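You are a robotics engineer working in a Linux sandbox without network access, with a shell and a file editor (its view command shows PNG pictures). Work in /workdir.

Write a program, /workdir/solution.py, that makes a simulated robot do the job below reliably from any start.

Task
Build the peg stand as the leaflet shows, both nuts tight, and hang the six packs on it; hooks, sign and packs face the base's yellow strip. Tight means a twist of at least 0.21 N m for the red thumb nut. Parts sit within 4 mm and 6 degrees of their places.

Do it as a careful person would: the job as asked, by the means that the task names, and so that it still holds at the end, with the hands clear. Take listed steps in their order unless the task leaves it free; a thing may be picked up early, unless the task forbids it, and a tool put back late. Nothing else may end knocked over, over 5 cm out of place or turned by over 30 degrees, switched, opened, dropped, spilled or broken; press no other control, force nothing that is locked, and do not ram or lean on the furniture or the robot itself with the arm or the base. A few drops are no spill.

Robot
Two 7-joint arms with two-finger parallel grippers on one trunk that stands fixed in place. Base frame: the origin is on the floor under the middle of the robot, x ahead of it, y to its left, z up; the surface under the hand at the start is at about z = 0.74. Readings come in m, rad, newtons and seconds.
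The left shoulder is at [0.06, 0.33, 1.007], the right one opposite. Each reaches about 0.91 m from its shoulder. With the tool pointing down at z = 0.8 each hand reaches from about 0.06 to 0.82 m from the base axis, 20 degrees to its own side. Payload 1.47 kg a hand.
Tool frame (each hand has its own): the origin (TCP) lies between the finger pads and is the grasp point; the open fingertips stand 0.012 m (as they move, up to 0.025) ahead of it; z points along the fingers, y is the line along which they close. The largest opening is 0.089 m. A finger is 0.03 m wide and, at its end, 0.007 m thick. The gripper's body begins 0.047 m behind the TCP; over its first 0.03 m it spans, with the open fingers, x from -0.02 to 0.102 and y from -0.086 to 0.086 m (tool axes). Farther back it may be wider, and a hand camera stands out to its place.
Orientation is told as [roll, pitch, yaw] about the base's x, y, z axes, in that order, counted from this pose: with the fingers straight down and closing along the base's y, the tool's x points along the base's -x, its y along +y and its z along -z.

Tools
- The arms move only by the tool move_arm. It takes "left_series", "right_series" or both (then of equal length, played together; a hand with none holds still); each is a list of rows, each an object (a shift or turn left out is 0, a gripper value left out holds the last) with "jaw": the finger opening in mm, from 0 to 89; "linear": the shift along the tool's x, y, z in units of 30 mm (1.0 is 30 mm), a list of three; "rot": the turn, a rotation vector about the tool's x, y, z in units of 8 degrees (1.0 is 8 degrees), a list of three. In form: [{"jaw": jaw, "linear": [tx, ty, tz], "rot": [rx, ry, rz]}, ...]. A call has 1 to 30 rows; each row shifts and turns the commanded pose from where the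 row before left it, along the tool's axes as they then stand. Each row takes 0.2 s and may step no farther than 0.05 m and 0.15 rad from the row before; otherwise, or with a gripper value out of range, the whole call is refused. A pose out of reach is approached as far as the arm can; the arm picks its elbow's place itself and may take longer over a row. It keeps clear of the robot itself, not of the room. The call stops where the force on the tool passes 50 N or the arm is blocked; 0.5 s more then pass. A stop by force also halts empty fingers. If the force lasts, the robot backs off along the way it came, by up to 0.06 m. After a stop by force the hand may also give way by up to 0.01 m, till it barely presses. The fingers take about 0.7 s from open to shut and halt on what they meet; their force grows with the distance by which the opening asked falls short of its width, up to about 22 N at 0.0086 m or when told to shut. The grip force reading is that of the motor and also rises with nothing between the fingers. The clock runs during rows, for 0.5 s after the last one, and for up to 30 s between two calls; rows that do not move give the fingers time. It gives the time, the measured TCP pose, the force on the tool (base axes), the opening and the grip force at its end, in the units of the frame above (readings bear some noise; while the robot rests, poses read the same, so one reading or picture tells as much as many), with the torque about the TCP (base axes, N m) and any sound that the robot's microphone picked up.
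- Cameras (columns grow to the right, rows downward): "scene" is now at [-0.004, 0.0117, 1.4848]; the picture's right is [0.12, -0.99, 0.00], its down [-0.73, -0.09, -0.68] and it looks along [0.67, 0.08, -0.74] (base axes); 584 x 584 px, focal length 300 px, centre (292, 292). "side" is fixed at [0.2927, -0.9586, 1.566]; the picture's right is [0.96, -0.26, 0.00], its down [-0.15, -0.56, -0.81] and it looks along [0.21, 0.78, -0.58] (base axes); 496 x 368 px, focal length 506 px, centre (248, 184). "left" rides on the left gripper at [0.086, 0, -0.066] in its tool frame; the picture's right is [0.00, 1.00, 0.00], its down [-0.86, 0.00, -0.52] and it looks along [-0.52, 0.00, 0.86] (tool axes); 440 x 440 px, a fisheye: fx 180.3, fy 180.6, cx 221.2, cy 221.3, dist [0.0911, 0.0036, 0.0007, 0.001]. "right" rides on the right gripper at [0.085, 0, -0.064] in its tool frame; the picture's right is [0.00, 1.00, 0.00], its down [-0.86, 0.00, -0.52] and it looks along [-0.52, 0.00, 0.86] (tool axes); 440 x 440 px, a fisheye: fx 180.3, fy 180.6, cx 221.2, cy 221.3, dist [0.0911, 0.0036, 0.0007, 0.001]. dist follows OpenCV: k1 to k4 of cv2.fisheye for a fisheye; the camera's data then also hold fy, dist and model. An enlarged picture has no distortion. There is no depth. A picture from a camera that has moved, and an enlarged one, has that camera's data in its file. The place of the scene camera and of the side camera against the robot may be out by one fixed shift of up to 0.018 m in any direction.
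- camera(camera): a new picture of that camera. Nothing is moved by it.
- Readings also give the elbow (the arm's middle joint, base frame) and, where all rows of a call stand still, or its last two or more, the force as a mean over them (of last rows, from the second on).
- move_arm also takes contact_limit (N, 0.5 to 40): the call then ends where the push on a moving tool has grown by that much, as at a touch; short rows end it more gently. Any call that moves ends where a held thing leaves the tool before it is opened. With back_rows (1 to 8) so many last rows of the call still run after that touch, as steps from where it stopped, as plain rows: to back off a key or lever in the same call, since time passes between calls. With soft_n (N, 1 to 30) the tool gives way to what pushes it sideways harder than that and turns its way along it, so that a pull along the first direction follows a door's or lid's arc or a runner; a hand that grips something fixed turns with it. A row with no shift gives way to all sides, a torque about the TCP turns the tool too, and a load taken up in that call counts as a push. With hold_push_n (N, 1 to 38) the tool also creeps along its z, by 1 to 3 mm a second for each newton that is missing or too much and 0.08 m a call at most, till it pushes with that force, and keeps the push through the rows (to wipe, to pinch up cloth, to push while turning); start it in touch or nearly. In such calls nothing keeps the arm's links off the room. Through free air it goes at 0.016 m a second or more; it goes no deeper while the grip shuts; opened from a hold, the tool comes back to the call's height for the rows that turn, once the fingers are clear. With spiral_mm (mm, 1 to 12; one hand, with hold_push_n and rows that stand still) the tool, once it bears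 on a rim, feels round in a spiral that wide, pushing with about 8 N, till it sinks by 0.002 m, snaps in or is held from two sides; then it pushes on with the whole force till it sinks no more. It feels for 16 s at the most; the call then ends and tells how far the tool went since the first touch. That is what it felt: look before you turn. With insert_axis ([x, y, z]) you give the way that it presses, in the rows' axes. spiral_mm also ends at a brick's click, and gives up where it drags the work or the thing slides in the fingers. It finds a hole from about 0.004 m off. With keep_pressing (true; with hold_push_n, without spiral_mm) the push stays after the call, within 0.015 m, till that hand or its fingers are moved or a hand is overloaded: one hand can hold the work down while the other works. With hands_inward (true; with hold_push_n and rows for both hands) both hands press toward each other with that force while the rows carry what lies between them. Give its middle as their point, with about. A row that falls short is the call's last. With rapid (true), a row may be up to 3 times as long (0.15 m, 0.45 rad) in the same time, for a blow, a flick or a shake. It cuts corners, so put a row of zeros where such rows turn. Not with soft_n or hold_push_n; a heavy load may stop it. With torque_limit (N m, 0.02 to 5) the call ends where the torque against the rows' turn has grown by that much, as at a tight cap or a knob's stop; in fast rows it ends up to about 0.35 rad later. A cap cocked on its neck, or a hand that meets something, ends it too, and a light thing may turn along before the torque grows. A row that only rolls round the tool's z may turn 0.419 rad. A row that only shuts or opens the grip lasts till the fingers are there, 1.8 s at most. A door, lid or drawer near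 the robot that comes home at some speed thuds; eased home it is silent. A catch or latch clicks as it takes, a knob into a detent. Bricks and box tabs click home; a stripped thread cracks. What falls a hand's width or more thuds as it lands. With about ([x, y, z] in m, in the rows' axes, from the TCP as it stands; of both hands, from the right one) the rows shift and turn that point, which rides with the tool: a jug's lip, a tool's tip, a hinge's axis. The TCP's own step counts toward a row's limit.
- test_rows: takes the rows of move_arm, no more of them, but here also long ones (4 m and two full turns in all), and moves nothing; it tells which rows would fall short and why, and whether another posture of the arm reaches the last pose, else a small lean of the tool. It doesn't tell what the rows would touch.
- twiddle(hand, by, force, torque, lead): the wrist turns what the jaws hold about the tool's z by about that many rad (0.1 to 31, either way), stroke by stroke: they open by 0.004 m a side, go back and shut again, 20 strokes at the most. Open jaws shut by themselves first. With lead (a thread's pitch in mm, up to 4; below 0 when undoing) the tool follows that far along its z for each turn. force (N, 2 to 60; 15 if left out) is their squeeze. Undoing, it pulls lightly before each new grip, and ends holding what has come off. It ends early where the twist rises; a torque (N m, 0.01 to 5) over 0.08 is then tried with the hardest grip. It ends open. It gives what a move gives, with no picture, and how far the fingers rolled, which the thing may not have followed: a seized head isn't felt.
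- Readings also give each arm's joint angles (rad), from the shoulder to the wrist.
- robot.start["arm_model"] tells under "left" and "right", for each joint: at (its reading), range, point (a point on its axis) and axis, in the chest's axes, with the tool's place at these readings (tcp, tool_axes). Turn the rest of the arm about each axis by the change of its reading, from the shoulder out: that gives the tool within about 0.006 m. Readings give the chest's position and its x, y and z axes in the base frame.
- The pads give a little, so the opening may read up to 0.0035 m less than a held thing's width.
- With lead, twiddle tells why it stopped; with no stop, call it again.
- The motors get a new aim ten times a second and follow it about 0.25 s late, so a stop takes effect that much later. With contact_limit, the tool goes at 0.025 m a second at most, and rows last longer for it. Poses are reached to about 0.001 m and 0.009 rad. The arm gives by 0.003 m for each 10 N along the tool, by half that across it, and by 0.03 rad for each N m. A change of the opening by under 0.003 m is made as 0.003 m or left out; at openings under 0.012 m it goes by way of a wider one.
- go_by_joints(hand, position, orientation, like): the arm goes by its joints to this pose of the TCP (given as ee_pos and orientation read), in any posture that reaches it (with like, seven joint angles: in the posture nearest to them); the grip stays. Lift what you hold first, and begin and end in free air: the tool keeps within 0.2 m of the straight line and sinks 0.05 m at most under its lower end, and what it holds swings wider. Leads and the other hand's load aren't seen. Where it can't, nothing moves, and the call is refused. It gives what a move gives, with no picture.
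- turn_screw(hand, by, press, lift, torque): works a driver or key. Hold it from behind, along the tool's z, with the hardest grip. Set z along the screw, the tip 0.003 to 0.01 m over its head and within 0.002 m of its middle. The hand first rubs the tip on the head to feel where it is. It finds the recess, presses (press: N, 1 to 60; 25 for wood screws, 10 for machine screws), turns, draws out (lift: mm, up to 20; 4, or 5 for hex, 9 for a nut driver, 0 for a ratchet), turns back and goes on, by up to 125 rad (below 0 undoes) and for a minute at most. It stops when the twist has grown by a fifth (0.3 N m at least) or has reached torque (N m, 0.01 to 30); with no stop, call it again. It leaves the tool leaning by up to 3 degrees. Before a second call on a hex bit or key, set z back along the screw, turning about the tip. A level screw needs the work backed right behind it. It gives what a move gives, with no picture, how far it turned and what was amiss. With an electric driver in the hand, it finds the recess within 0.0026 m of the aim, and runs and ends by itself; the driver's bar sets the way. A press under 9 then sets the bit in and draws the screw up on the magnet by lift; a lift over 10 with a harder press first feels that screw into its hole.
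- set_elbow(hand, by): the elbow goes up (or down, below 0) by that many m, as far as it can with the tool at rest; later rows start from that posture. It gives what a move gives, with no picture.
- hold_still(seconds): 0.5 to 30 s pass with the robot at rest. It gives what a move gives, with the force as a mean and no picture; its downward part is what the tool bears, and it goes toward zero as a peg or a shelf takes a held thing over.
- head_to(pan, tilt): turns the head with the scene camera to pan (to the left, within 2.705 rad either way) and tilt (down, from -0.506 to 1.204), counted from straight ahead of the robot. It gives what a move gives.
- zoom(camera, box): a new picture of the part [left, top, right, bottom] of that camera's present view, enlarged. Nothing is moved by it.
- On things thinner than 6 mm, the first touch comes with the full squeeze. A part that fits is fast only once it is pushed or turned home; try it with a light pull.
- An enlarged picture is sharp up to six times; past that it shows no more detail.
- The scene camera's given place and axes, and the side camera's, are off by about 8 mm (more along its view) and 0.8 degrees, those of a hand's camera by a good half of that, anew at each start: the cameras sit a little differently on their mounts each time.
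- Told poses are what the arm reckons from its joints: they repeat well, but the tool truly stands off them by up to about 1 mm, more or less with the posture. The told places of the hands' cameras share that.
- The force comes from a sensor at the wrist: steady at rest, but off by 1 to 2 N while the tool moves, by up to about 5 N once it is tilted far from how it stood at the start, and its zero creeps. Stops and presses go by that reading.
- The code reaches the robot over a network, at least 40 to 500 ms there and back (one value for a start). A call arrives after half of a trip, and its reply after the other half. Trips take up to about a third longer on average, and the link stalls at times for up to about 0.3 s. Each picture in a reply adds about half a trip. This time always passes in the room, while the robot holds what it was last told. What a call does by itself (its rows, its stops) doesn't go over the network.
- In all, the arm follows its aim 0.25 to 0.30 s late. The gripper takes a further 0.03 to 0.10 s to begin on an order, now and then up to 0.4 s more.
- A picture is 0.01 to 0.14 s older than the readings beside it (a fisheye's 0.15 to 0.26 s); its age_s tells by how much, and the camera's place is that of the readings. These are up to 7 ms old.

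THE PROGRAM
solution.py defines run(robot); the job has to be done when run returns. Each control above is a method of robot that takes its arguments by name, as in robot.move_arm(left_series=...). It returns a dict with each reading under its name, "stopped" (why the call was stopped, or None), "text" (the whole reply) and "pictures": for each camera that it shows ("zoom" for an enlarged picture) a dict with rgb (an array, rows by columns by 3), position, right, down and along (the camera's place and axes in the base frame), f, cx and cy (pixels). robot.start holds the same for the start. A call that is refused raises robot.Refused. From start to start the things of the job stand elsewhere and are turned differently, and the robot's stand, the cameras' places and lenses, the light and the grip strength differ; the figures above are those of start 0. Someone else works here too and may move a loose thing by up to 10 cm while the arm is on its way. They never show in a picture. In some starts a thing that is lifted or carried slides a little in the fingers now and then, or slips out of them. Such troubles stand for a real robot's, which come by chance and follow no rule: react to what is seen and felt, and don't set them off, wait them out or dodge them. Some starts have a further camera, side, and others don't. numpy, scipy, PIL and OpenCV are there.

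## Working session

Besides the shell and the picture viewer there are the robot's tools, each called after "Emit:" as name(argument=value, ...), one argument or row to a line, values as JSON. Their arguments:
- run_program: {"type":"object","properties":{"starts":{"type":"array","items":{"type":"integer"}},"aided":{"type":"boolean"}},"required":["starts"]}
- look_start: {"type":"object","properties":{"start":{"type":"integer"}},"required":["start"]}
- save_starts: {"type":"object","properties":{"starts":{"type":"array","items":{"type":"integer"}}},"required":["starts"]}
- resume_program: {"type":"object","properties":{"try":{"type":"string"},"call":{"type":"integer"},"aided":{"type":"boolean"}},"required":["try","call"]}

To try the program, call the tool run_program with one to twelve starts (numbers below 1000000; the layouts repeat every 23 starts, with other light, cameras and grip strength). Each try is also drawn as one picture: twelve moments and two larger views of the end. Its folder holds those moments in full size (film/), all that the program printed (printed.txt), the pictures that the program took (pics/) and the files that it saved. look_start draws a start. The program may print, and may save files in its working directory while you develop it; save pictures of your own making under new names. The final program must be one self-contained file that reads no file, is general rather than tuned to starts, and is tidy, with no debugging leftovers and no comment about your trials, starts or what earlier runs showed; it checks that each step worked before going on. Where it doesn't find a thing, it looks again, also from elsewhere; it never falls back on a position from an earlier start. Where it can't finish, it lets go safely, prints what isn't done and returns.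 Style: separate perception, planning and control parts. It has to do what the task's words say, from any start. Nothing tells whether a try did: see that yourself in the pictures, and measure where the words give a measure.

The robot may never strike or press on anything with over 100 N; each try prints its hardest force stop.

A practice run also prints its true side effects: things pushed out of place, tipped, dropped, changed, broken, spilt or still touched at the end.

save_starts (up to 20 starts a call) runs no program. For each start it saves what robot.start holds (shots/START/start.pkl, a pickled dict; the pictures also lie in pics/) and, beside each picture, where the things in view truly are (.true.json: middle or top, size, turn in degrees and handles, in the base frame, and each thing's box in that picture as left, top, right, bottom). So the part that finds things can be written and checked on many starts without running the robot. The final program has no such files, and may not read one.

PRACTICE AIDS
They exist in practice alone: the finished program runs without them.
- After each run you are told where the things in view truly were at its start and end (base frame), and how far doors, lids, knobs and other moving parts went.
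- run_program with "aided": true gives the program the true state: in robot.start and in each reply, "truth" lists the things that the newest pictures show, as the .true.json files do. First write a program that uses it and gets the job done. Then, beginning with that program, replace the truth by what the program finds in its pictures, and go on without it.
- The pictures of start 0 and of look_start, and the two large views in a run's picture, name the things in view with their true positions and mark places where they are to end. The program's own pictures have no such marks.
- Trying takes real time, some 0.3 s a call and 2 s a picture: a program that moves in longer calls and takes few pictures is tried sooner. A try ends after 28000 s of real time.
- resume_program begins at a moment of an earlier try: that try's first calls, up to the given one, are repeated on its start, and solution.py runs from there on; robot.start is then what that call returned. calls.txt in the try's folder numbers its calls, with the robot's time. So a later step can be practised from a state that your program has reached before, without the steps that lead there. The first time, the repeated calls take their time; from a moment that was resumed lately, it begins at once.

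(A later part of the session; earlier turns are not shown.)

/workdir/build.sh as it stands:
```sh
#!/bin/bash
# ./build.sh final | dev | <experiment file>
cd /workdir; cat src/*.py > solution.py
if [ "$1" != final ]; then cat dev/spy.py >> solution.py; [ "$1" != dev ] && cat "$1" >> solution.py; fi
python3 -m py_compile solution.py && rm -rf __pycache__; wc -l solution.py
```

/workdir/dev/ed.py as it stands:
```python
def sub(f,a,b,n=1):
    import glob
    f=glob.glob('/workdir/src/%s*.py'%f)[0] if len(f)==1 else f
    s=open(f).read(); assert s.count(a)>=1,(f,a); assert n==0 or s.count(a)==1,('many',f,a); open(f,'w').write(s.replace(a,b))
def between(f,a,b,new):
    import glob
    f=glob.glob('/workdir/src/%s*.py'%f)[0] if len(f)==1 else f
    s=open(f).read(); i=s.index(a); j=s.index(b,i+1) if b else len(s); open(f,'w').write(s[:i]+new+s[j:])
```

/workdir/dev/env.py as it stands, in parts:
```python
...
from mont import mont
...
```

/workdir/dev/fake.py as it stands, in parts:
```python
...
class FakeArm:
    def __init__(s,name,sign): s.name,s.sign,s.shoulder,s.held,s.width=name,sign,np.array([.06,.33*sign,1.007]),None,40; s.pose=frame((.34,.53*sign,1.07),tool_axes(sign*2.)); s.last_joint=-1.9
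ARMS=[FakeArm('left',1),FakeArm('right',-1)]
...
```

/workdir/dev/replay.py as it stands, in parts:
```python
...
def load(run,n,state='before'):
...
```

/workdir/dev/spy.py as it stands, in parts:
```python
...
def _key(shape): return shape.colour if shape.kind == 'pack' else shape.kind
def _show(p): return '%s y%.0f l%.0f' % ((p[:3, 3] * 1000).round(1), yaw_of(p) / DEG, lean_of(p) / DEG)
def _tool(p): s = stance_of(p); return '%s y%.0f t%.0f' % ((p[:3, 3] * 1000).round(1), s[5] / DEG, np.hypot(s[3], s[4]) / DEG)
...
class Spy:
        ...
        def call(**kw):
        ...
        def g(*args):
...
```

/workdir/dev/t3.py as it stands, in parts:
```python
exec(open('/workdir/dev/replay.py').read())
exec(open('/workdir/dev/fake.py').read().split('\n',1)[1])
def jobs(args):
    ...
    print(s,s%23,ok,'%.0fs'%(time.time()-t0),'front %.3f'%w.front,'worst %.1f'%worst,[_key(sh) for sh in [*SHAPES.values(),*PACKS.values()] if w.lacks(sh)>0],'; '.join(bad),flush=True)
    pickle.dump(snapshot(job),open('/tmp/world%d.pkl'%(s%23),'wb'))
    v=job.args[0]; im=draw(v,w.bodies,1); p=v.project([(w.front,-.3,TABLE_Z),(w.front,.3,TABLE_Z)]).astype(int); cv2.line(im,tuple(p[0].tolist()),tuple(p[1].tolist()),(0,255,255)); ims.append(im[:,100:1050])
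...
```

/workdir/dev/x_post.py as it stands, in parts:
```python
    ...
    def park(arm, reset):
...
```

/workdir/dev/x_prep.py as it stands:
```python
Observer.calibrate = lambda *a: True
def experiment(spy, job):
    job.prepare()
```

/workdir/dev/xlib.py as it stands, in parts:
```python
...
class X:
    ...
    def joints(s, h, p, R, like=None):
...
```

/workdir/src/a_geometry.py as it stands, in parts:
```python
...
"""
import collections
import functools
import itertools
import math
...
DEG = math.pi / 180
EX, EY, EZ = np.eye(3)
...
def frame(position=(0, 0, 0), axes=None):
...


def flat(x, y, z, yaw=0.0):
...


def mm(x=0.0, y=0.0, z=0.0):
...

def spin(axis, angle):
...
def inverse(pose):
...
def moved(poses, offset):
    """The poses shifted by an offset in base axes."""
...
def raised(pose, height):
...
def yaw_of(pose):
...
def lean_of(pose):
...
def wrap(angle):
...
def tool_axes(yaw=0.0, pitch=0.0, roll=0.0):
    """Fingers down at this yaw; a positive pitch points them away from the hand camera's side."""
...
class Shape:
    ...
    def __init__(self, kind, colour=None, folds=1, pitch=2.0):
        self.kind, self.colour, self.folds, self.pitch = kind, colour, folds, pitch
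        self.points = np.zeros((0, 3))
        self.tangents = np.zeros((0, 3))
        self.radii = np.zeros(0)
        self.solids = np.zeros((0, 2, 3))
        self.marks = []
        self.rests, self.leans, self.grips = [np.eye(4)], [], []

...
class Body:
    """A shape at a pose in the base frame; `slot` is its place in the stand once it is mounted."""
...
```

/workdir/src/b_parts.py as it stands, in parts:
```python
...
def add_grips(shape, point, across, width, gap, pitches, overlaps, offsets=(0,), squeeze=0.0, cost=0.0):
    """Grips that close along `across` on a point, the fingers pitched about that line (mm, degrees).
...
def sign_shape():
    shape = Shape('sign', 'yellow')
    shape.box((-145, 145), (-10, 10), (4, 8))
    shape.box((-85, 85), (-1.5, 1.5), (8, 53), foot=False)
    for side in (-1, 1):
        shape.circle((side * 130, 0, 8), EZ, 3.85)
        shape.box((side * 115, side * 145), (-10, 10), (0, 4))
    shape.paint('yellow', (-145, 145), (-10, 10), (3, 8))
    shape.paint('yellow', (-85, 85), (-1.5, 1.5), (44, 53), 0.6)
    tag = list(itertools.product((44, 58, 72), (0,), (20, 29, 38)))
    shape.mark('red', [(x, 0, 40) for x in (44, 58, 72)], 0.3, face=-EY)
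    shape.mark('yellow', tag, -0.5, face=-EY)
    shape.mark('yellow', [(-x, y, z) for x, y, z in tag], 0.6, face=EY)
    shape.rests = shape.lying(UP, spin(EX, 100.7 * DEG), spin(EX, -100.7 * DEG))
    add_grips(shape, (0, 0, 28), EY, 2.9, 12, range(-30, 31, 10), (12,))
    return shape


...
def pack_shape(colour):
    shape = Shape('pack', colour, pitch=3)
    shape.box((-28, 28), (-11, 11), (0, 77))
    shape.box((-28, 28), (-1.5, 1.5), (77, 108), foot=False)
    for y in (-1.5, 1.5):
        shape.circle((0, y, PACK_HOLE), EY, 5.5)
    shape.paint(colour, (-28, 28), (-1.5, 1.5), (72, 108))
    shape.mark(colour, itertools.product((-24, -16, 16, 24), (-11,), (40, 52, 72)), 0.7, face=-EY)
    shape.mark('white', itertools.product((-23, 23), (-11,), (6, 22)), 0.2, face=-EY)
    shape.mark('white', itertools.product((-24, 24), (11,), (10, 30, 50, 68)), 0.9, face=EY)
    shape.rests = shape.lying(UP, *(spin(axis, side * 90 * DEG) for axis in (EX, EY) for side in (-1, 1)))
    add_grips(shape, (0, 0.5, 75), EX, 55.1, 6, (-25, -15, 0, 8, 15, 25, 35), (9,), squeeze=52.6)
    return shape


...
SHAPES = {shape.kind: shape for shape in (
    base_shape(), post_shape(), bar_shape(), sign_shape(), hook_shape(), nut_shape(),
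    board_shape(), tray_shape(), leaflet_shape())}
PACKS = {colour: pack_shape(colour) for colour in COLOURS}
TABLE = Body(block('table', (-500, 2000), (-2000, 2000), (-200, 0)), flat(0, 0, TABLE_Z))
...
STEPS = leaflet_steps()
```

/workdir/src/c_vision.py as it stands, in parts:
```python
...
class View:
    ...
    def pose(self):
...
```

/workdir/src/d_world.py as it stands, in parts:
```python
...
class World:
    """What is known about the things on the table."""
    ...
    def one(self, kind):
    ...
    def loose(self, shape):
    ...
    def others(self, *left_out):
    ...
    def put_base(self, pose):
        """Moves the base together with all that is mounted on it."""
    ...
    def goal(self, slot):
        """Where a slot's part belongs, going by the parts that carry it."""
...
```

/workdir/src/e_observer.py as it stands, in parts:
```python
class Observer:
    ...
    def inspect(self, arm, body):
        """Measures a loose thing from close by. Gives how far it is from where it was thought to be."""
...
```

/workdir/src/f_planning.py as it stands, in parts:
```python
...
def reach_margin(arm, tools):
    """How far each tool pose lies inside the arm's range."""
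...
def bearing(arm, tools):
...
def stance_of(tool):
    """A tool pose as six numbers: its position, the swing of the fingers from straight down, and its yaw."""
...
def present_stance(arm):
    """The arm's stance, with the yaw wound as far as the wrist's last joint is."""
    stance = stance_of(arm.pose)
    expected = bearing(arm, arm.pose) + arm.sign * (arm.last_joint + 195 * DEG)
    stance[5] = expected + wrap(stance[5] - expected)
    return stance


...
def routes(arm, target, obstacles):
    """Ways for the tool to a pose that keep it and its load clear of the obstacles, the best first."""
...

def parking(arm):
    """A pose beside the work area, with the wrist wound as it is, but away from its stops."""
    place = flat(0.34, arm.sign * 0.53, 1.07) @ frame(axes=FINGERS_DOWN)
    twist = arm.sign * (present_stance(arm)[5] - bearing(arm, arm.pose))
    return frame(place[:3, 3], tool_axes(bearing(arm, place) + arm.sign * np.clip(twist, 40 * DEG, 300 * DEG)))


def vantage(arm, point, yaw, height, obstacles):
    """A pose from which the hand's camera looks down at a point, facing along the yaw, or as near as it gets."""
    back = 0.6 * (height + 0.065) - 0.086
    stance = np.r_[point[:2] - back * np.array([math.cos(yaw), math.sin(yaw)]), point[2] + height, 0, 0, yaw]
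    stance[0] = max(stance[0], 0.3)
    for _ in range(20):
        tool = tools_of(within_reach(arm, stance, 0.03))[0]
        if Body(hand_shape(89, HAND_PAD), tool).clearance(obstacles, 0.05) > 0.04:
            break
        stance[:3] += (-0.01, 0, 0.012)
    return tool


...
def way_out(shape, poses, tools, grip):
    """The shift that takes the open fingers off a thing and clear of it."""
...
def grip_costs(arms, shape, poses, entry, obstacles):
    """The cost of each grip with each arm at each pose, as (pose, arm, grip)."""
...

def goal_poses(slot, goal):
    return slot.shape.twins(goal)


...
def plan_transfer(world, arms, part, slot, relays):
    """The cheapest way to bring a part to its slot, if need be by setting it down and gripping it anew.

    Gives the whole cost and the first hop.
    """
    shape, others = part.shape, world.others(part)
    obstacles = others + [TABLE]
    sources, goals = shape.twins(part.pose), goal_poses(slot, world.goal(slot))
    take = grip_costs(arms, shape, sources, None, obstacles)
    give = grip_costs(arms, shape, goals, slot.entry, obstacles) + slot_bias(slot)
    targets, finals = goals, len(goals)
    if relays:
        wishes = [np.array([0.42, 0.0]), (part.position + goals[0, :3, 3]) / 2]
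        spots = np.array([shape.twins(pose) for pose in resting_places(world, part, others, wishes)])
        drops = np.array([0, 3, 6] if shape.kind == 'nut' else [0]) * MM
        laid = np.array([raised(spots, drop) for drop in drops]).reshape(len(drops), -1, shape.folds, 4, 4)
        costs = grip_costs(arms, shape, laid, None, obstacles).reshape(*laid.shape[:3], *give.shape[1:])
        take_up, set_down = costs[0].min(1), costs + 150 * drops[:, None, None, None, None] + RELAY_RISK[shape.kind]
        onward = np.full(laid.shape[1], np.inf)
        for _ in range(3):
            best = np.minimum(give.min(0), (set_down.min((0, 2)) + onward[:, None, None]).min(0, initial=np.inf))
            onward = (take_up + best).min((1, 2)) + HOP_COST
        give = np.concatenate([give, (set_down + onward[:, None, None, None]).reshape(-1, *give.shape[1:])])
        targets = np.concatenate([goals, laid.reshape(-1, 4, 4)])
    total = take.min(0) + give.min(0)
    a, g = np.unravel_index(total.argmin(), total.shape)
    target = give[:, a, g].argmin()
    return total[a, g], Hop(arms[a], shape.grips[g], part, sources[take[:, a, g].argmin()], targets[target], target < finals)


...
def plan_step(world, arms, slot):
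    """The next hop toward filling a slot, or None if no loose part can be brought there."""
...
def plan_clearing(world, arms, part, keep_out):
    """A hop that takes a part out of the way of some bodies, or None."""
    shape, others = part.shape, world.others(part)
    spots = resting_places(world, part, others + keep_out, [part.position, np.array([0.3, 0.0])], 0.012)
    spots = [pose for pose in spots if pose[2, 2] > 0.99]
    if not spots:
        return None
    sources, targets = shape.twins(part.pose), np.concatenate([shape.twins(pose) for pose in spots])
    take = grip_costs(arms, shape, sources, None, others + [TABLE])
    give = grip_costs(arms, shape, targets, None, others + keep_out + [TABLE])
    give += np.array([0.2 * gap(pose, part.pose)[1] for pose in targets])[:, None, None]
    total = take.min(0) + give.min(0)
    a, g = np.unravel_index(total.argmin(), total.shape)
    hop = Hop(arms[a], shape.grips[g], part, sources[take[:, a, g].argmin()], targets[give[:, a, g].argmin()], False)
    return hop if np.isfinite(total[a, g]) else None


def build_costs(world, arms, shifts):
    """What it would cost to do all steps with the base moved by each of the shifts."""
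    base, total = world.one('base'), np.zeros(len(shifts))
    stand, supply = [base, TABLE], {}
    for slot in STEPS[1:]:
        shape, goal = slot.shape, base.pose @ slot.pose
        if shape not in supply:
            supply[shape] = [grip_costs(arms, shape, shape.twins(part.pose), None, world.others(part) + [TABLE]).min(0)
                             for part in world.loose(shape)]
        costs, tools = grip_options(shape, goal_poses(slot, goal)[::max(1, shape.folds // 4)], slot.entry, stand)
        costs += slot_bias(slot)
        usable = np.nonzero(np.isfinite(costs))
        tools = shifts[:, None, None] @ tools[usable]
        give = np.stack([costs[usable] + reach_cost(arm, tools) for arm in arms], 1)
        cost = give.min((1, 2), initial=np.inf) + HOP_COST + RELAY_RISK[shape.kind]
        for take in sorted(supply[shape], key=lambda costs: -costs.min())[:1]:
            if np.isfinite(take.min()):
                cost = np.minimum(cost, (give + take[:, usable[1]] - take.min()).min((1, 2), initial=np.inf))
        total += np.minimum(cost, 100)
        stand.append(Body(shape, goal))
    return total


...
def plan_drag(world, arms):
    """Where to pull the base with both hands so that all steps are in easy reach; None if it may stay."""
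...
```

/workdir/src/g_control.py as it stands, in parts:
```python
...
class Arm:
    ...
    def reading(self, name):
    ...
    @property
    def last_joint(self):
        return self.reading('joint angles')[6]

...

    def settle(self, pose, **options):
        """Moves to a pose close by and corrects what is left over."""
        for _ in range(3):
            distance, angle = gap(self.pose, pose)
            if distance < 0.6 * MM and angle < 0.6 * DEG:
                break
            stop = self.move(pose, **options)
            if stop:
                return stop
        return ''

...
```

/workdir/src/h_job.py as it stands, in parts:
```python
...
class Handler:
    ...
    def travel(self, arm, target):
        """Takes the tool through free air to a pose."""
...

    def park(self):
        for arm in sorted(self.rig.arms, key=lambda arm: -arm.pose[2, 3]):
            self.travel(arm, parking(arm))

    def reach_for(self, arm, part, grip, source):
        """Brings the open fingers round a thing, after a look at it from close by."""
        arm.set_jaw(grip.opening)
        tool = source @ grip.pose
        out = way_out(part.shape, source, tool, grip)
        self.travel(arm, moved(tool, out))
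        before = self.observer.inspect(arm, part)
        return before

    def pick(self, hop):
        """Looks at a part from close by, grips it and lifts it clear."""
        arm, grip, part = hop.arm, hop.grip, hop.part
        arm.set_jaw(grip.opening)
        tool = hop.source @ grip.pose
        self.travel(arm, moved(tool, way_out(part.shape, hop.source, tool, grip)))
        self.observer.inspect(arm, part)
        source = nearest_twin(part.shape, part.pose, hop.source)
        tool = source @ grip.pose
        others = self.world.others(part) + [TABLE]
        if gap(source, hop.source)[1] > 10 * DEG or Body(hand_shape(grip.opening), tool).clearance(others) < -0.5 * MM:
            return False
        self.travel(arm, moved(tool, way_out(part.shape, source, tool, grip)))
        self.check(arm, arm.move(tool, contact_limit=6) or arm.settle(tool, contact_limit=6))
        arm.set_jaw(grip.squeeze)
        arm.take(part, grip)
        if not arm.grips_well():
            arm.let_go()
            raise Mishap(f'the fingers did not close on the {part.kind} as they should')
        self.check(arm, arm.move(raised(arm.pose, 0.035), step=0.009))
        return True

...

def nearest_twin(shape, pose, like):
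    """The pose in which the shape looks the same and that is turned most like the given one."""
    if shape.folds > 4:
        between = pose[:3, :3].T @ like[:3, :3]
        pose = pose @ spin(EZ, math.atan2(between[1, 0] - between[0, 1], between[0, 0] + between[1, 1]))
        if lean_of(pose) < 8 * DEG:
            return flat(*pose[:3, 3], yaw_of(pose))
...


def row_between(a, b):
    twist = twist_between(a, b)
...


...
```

```bash
cd /workdir && python3 - <<'EOF'
exec(open('dev/ed.py').read())
between('f',"def parking(arm):","def vantage(",'''def parking(arm):
    """A pose beside the work area, with the upper arm upright and the wrist wound as it is, but off its stops."""
    outward = arm.sign * 30 * DEG
    twist = np.clip(arm.sign * (present_stance(arm)[5] - bearing(arm, arm.pose)), 60 * DEG, 290 * DEG)
    return frame(arm.shoulder + (0.47 * math.cos(outward), 0.47 * math.sin(outward), 0.06),
                 tool_axes(outward + arm.sign * twist))


def plain_posture(arm):
    """Rough joint angles that hold the present pose with the elbow right above the line to the wrist."""
    outward = bearing(arm, arm.pose)
    twist = np.clip(arm.sign * (present_stance(arm)[5] - outward), 10 * DEG, 350 * DEG)
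    return [-arm.sign * outward, 0.0, 0.0, 1.8, 0.0, 1.4, twist - math.pi]


''')
sub('f',"arm.sign * (arm.last_joint + 195 * DEG)","arm.sign * (arm.joints[6] + 195 * DEG)")
sub('g',"""    def last_joint(self):
        return self.reading('joint angles')[6]""","""    def joints(self):
        return self.reading('joint angles')""")
sub('g',"""    def settle(self""","""    def change_posture(self, like):
        \"\"\"Swings the arm into the posture nearest to these joint angles, where the robot allows it.\"\"\"
        with contextlib.suppress(self.rig.robot.Refused):
            self.rig.call('go_by_joints', hand=self.name, position=self.reading('ee_pos').tolist(),
                          orientation=self.reading('orientation').tolist(), like=[float(angle) for angle in like])

    def settle(self""")
sub('a',"import collections\n","import collections\nimport contextlib\n")
between('h',"    def park(self):","    def pick(","""    def park(self):
        \"\"\"Takes both hands out of the head's view, and undoes the drift of the elbows.\"\"\"
        for arm in sorted(self.rig.arms, key=lambda arm: -arm.pose[2, 3]):
            if np.linalg.norm(arm.pose[:3, 3] - parking(arm)[:3, 3]) > 0.02:
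                self.travel(arm, parking(arm))
            if abs(arm.joints[2]) > 0.45:
                arm.change_posture(plain_posture(arm))

""")
sub('dev/fake.py',"s.pose=frame((.34,.53*sign,1.07),tool_axes(sign*2.)); s.last_joint=-1.9","s.pose=frame((.467,.565*sign,1.067),tool_axes(sign*2.)); s.joints=[0]*6+[-1.7]")
EOF
cat > dev/p1.py <<'EOF'
# offline planner run on /tmp/world<layout>.pkl (or truth)
exec(open('/workdir/dev/replay.py').read())
exec(open('/workdir/dev/fake.py').read().split('\n',1)[1])
import os
def world_of(l):
    w=World(); s=pickle.load(open('/workdir/dev/worlds/world%d.pkl'%l,'rb')); w.front=s['front']
    for k,p,i in s['bodies']: w.bodies.append(Body(SHAPES.get(k) or PACKS[k],p))
    return w
def hopstr(h):
    a=h.arm; s=stance_of(h.source@h.grip.pose); t=stance_of(h.target@h.grip.pose)
    return '%s %s (%d,%d y%d t%d m%d)->(%d,%d y%d t%d m%d l%d)%s'%(a.name[0].upper(),_key(h.part.shape),s[0]*1e3,s[1]*1e3,s[5]/DEG,np.hypot(s[3],s[4])/DEG,1e3*reach_margin(a,h.source@h.grip.pose),t[0]*1e3,t[1]*1e3,t[5]/DEG,np.hypot(t[3],t[4])/DEG,1e3*reach_margin(a,h.target@h.grip.pose),lean_of(h.target)/DEG,'' if h.final else ' RELAY')
def walk(w,h,slot):
    a=h.arm; P=a.pose; J=a.joints; part=h.part; out=''
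    def go(T,name):
        nonlocal out
        way=next(routes(a,T,w.others(a.held)+[TABLE]),None)
        if way is None: out+=' NOROUTE-'+name; a.pose=T; a.joints=[0]*6+[wrap(a.sign*(stance_of(T)[5]-bearing(a,T))-195*DEG)]; return
        y=present_stance(a)[5]
        for p in way: y+=wrap(stance_of(p)[5]-y)
        a.pose=T; a.joints=[0]*6+[a.sign*(y-bearing(a,T))-195*DEG]
    a.width=h.grip.opening; tool=h.source@h.grip.pose; go(moved(tool,way_out(part.shape,h.source,tool,h.grip)),'pick')
    a.held=part; a.offset=inverse(h.grip.pose); a.width=h.grip.width; a.pose=raised(tool,.035)
    go((raised(h.target@slot.entry[0],0.012*(part.kind!='pack')) if h.final else raised(h.target,.035))@h.grip.pose,'carry')
    a.held=None; part.pose=h.target; a.width=h.grip.opening; tool=h.target@h.grip.pose; a.pose=moved(tool,way_out(part.shape,h.target,tool,h.grip))
    go(parking(a),'park'); return out
def simulate(l,verbose=True):
    w=world_of(l); t0=time.time(); print('=== layout',l,'base',_show(w.one('base').pose),'front %.2f'%w.front); n=0
    for slot in STEPS[1:]:
        for k in range(8):
            t=time.time(); drag=plan_drag(w,ARMS) if slot is STEPS[1] else None
            if drag and drag.blockers: h=next(filter(None,(plan_clearing(w,ARMS,b,drag.sweep) for b in drag.blockers))); pre='clear '
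            elif drag: print('  drag to',_show(drag.target),[_tool(drag.target@g.pose) for g in drag.grips],'%.1fs'%(time.time()-t)); w.put_base(drag.target); continue
            else: h=plan_step(w,ARMS,slot); pre=''
            if h is None: print('  FAIL',slot.name); w.loose(slot.shape)[0].pose=w.goal(slot); w.loose(slot.shape)[0].slot=slot; break
            t=time.time()-t; t1=time.time(); r=walk(w,h,slot); n+=1
            if verbose or r or not h.final or t>3: print('  '+pre+hopstr(h),'%.1fs %.1fs'%(t,time.time()-t1),r)
            if h.final: h.part.slot=slot; break
        else: print('  LOOP',slot.name); return
    print('  hops',n,'%.0fs'%(time.time()-t0),flush=True)
if sys.argv[0].endswith('p1.py'):
    v='-v' in sys.argv; ls=[int(a) for a in sys.argv[1:] if a!='-v'] or [l for l in range(23) if os.path.exists('/workdir/dev/worlds/world%d.pkl'%l)]
    for l in ls: simulate(l,v)
EOF
mkdir -p dev/worlds; cp /tmp/world*.pkl dev/worlds/; sed -i "s#/tmp/world%d.pkl#/workdir/dev/worlds/world%d.pkl#" dev/t3.py; timeout 500 python3 dev/p1.py -v 4 0
```

```text
=== layout 4 base [552.9  35.8 740. ] y-92 l0 front 0.26
  L post (591,269 y-87 t0 m171)->(597,164 y-91 t0 m145 l0) 0.9s 0.1s 
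  L post (591,359 y-178 t9 m131)->(588,-93 y-91 t9 m59 l0) 0.0s 0.1s 
  L bar (306,125 y87 t0 m116)->(592,34 y-91 t0 m91 l0) 0.0s 0.2s 
  L hook (507,371 y-90 t1 m278)->(595,114 y-91 t0 m120 l0) 0.0s 0.1s 
  L hook (509,251 y-89 t2 m275)->(592,34 y-91 t0 m89 l0) 0.0s 0.1s 
  L hook (510,311 y-88 t0 m273)->(590,-45 y-91 t0 m51 l0) 0.0s 0.1s 
  L sign (402,-4 y-106 t0 m212)->(592,34 y-91 t0 m82 l0) 0.0s 0.1s 
  L nut (414,424 y91 t2 m218)->(398,149 y22 t0 m208 l0) RELAY 12.1s 0.1s 
  L nut (398,149 y-135 t0 m208)->(597,164 y-91 t0 m127 l0) 0.6s 0.1s 
  L nut (460,430 y89 t2 m263)->(588,-95 y-91 t0 m18 l0) 0.3s 0.4s 
  R green (469,-279 y3 t15 m214)->(565,115 y-1 t14 m84 l0) 0.0s 0.6s 
  R pink (532,-278 y-2 t25 m236)->(560,35 y-1 t25 m172 l0) 0.0s 0.6s 
  R blue (597,-278 y2 t25 m282)->(558,-44 y-1 t25 m224 l0) 0.0s 0.6s 
  FAIL front green pack
  FAIL front pink pack
  FAIL front blue pack
  hops 13 18s
=== layout 0 base [656.2  66.8 740. ] y-90 l0 front 0.40
  drag to [611.2  36.8 740. ] y-90 l0 ['[652.  166.5 785.2] y180 t0', '[646.9 -93.5 784.7] y180 t15'] 1.0s
  L post (780,338 y178 t20 m77)->(652,162 y-90 t20 m67 l0) 0.9s 0.1s 
  L post (784,428 y177 t20 m66)->(645,-93 y179 t20 m58 l0) 0.0s 0.1s 
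  L bar (498,81 y84 t0 m220)->(651,36 y-90 t0 m42 l0) 0.0s 0.1s 
  L hook (706,386 y-93 t1 m78)->(651,116 y-90 t0 m70 l0) 0.0s 0.1s 
  L hook (703,329 y-93 t9 m84)->(651,40 y-90 t9 m61 l0) 0.0s 0.1s 
  L hook (707,451 y-94 t17 m48)->(650,-36 y-90 t19 m52 l0) 0.0s 0.1s 
  FAIL sign
  L nut (477,485 y135 t2 m277)->(652,166 y-90 t0 m79 l0) 0.4s 0.1s 
  L nut (594,274 y-83 t2 m198)->(445,-1 y-157 t0 m215 l0) RELAY 5.5s 0.1s 
  R nut (450,0 y-157 t0 m213)->(650,-93 y-90 t0 m58 l0) 0.3s 0.4s 
  R green (731,-275 y21 t15 m110)->(621,116 y0 t14 m45 l0) 0.0s 1.4s 
  R pink (610,-330 y26 t25 m260)->(619,36 y0 t25 m130 l0) 0.0s 1.2s 
  R blue (693,-193 y26 t14 m134)->(620,-43 y0 t14 m138 l0) 0.0s 1.1s 
  FAIL front green pack
  FAIL front pink pack
  FAIL front blue pack
  hops 12 14s
```

```bash
cd /workdir && python3 - <<'EOF'
exec(open('dev/ed.py').read())
sub('b',"(-25, -15, 0, 8, 15, 25, 35), (9,), squeeze=52.6)","(-25, -15, 0, 8, 15, 25, 35), (9,), (0, -4, 4, -8, 8), squeeze=52.6)")
sub('a',"self.rests, self.leans, self.grips = [np.eye(4)], [], []","self.rests, self.leans, self.rockings, self.grips = [np.eye(4)], [], [], []")
sub('b',"""    add_grips(shape, (0, 0, 28), EY, 2.9, 12,""","""    shape.rockings = [mm(z=36.5) @ spin(EX, angle * DEG) @ mm(z=-34) for angle in (-18, -10, 10, 18)]
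    add_grips(shape, (0, 0, 28), EY, 2.9, 14,""")
sub('f',"""    sources, goals = shape.twins(part.pose), goal_poses(slot, world.goal(slot))
    take = grip_costs(arms, shape, sources, None, obstacles)
""","""    sources, take = takings(arms, part, obstacles)
    goals = shape.twins(world.goal(slot))
""")
sub('f',"""def goal_poses(slot, goal):
    return slot.shape.twins(goal)
""",'''def takings(arms, part, obstacles):
    """The poses in which a part may be gripped and the costs of the grips there.

    A part with rockings may be gripped aslant: it tips over into the line of the closing fingers.
    """
    twins = part.shape.twins(part.pose)
    sources = np.array([*twins, *(part.pose @ rocking for rocking in part.shape.rockings)])
    costs = grip_costs(arms, part.shape, sources, None, obstacles)
    costs[len(twins):] += 1.2
    return sources, costs
''')
sub('f',"""    sources, targets = shape.twins(part.pose), np.concatenate([shape.twins(pose) for pose in spots])
    take = grip_costs(arms, shape, sources, None, others + [TABLE])
""","""    sources, take = takings(arms, part, others + [TABLE])
    targets = np.concatenate([shape.twins(pose) for pose in spots])
""")
sub('f',"""[grip_costs(arms, shape, shape.twins(part.pose), None, world.others(part) + [TABLE]).min(0)
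                             for part in world.loose(shape)]""","""[takings(arms, part, world.others(part) + [TABLE])[1].min(0) for part in world.loose(shape)]""")
sub('f',"goal_poses(slot, goal)[::","shape.twins(goal)[::")
sub('h',"""        self.observer.inspect(arm, part)
        source = nearest_twin(part.shape, part.pose, hop.source)
""","""        source = hop.source @ inverse(hop.source) @ part.pose
        relation = inverse(part.pose) @ hop.source
        self.observer.inspect(arm, part)
        source = nearest_spin(part.pose, hop.source) if part.kind == 'nut' else part.pose @ relation
""".replace("        source = hop.source @ inverse(hop.source) @ part.pose\n",""))
between('h',"def nearest_twin(","def row_between",'''def nearest_spin(pose, like):
    """The pose of a round thing, spun about its axis so that it is turned most like the given one."""
    between = pose[:3, :3].T @ like[:3, :3]
    pose = pose @ spin(EZ, math.atan2(between[1, 0] - between[0, 1], between[0, 0] + between[1, 1]))
    return flat(*pose[:3, 3], yaw_of(pose)) if lean_of(pose) < 8 * DEG else pose


''')
EOF
timeout 500 python3 dev/p1.py 4 0; ./build.sh dev/x_prep.py
```

```text
=== layout 4 base [552.9  35.8 740. ] y-92 l0 front 0.26
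  L nut (414,424 y91 t2 m218)->(398,149 y22 t0 m208 l0) RELAY 12.2s 0.1s 
  hops 16 19s
=== layout 0 base [656.2  66.8 740. ] y-90 l0 front 0.40
  drag to [611.2  36.8 740. ] y-90 l0 ['[652.  166.5 785.2] y180 t0', '[646.9 -93.5 784.7] y180 t15'] 1.1s
  L nut (594,274 y-83 t2 m198)->(445,-1 y-157 t0 m215 l0) RELAY 5.7s 0.1s 
  hops 16 16s
2065 solution.py
```

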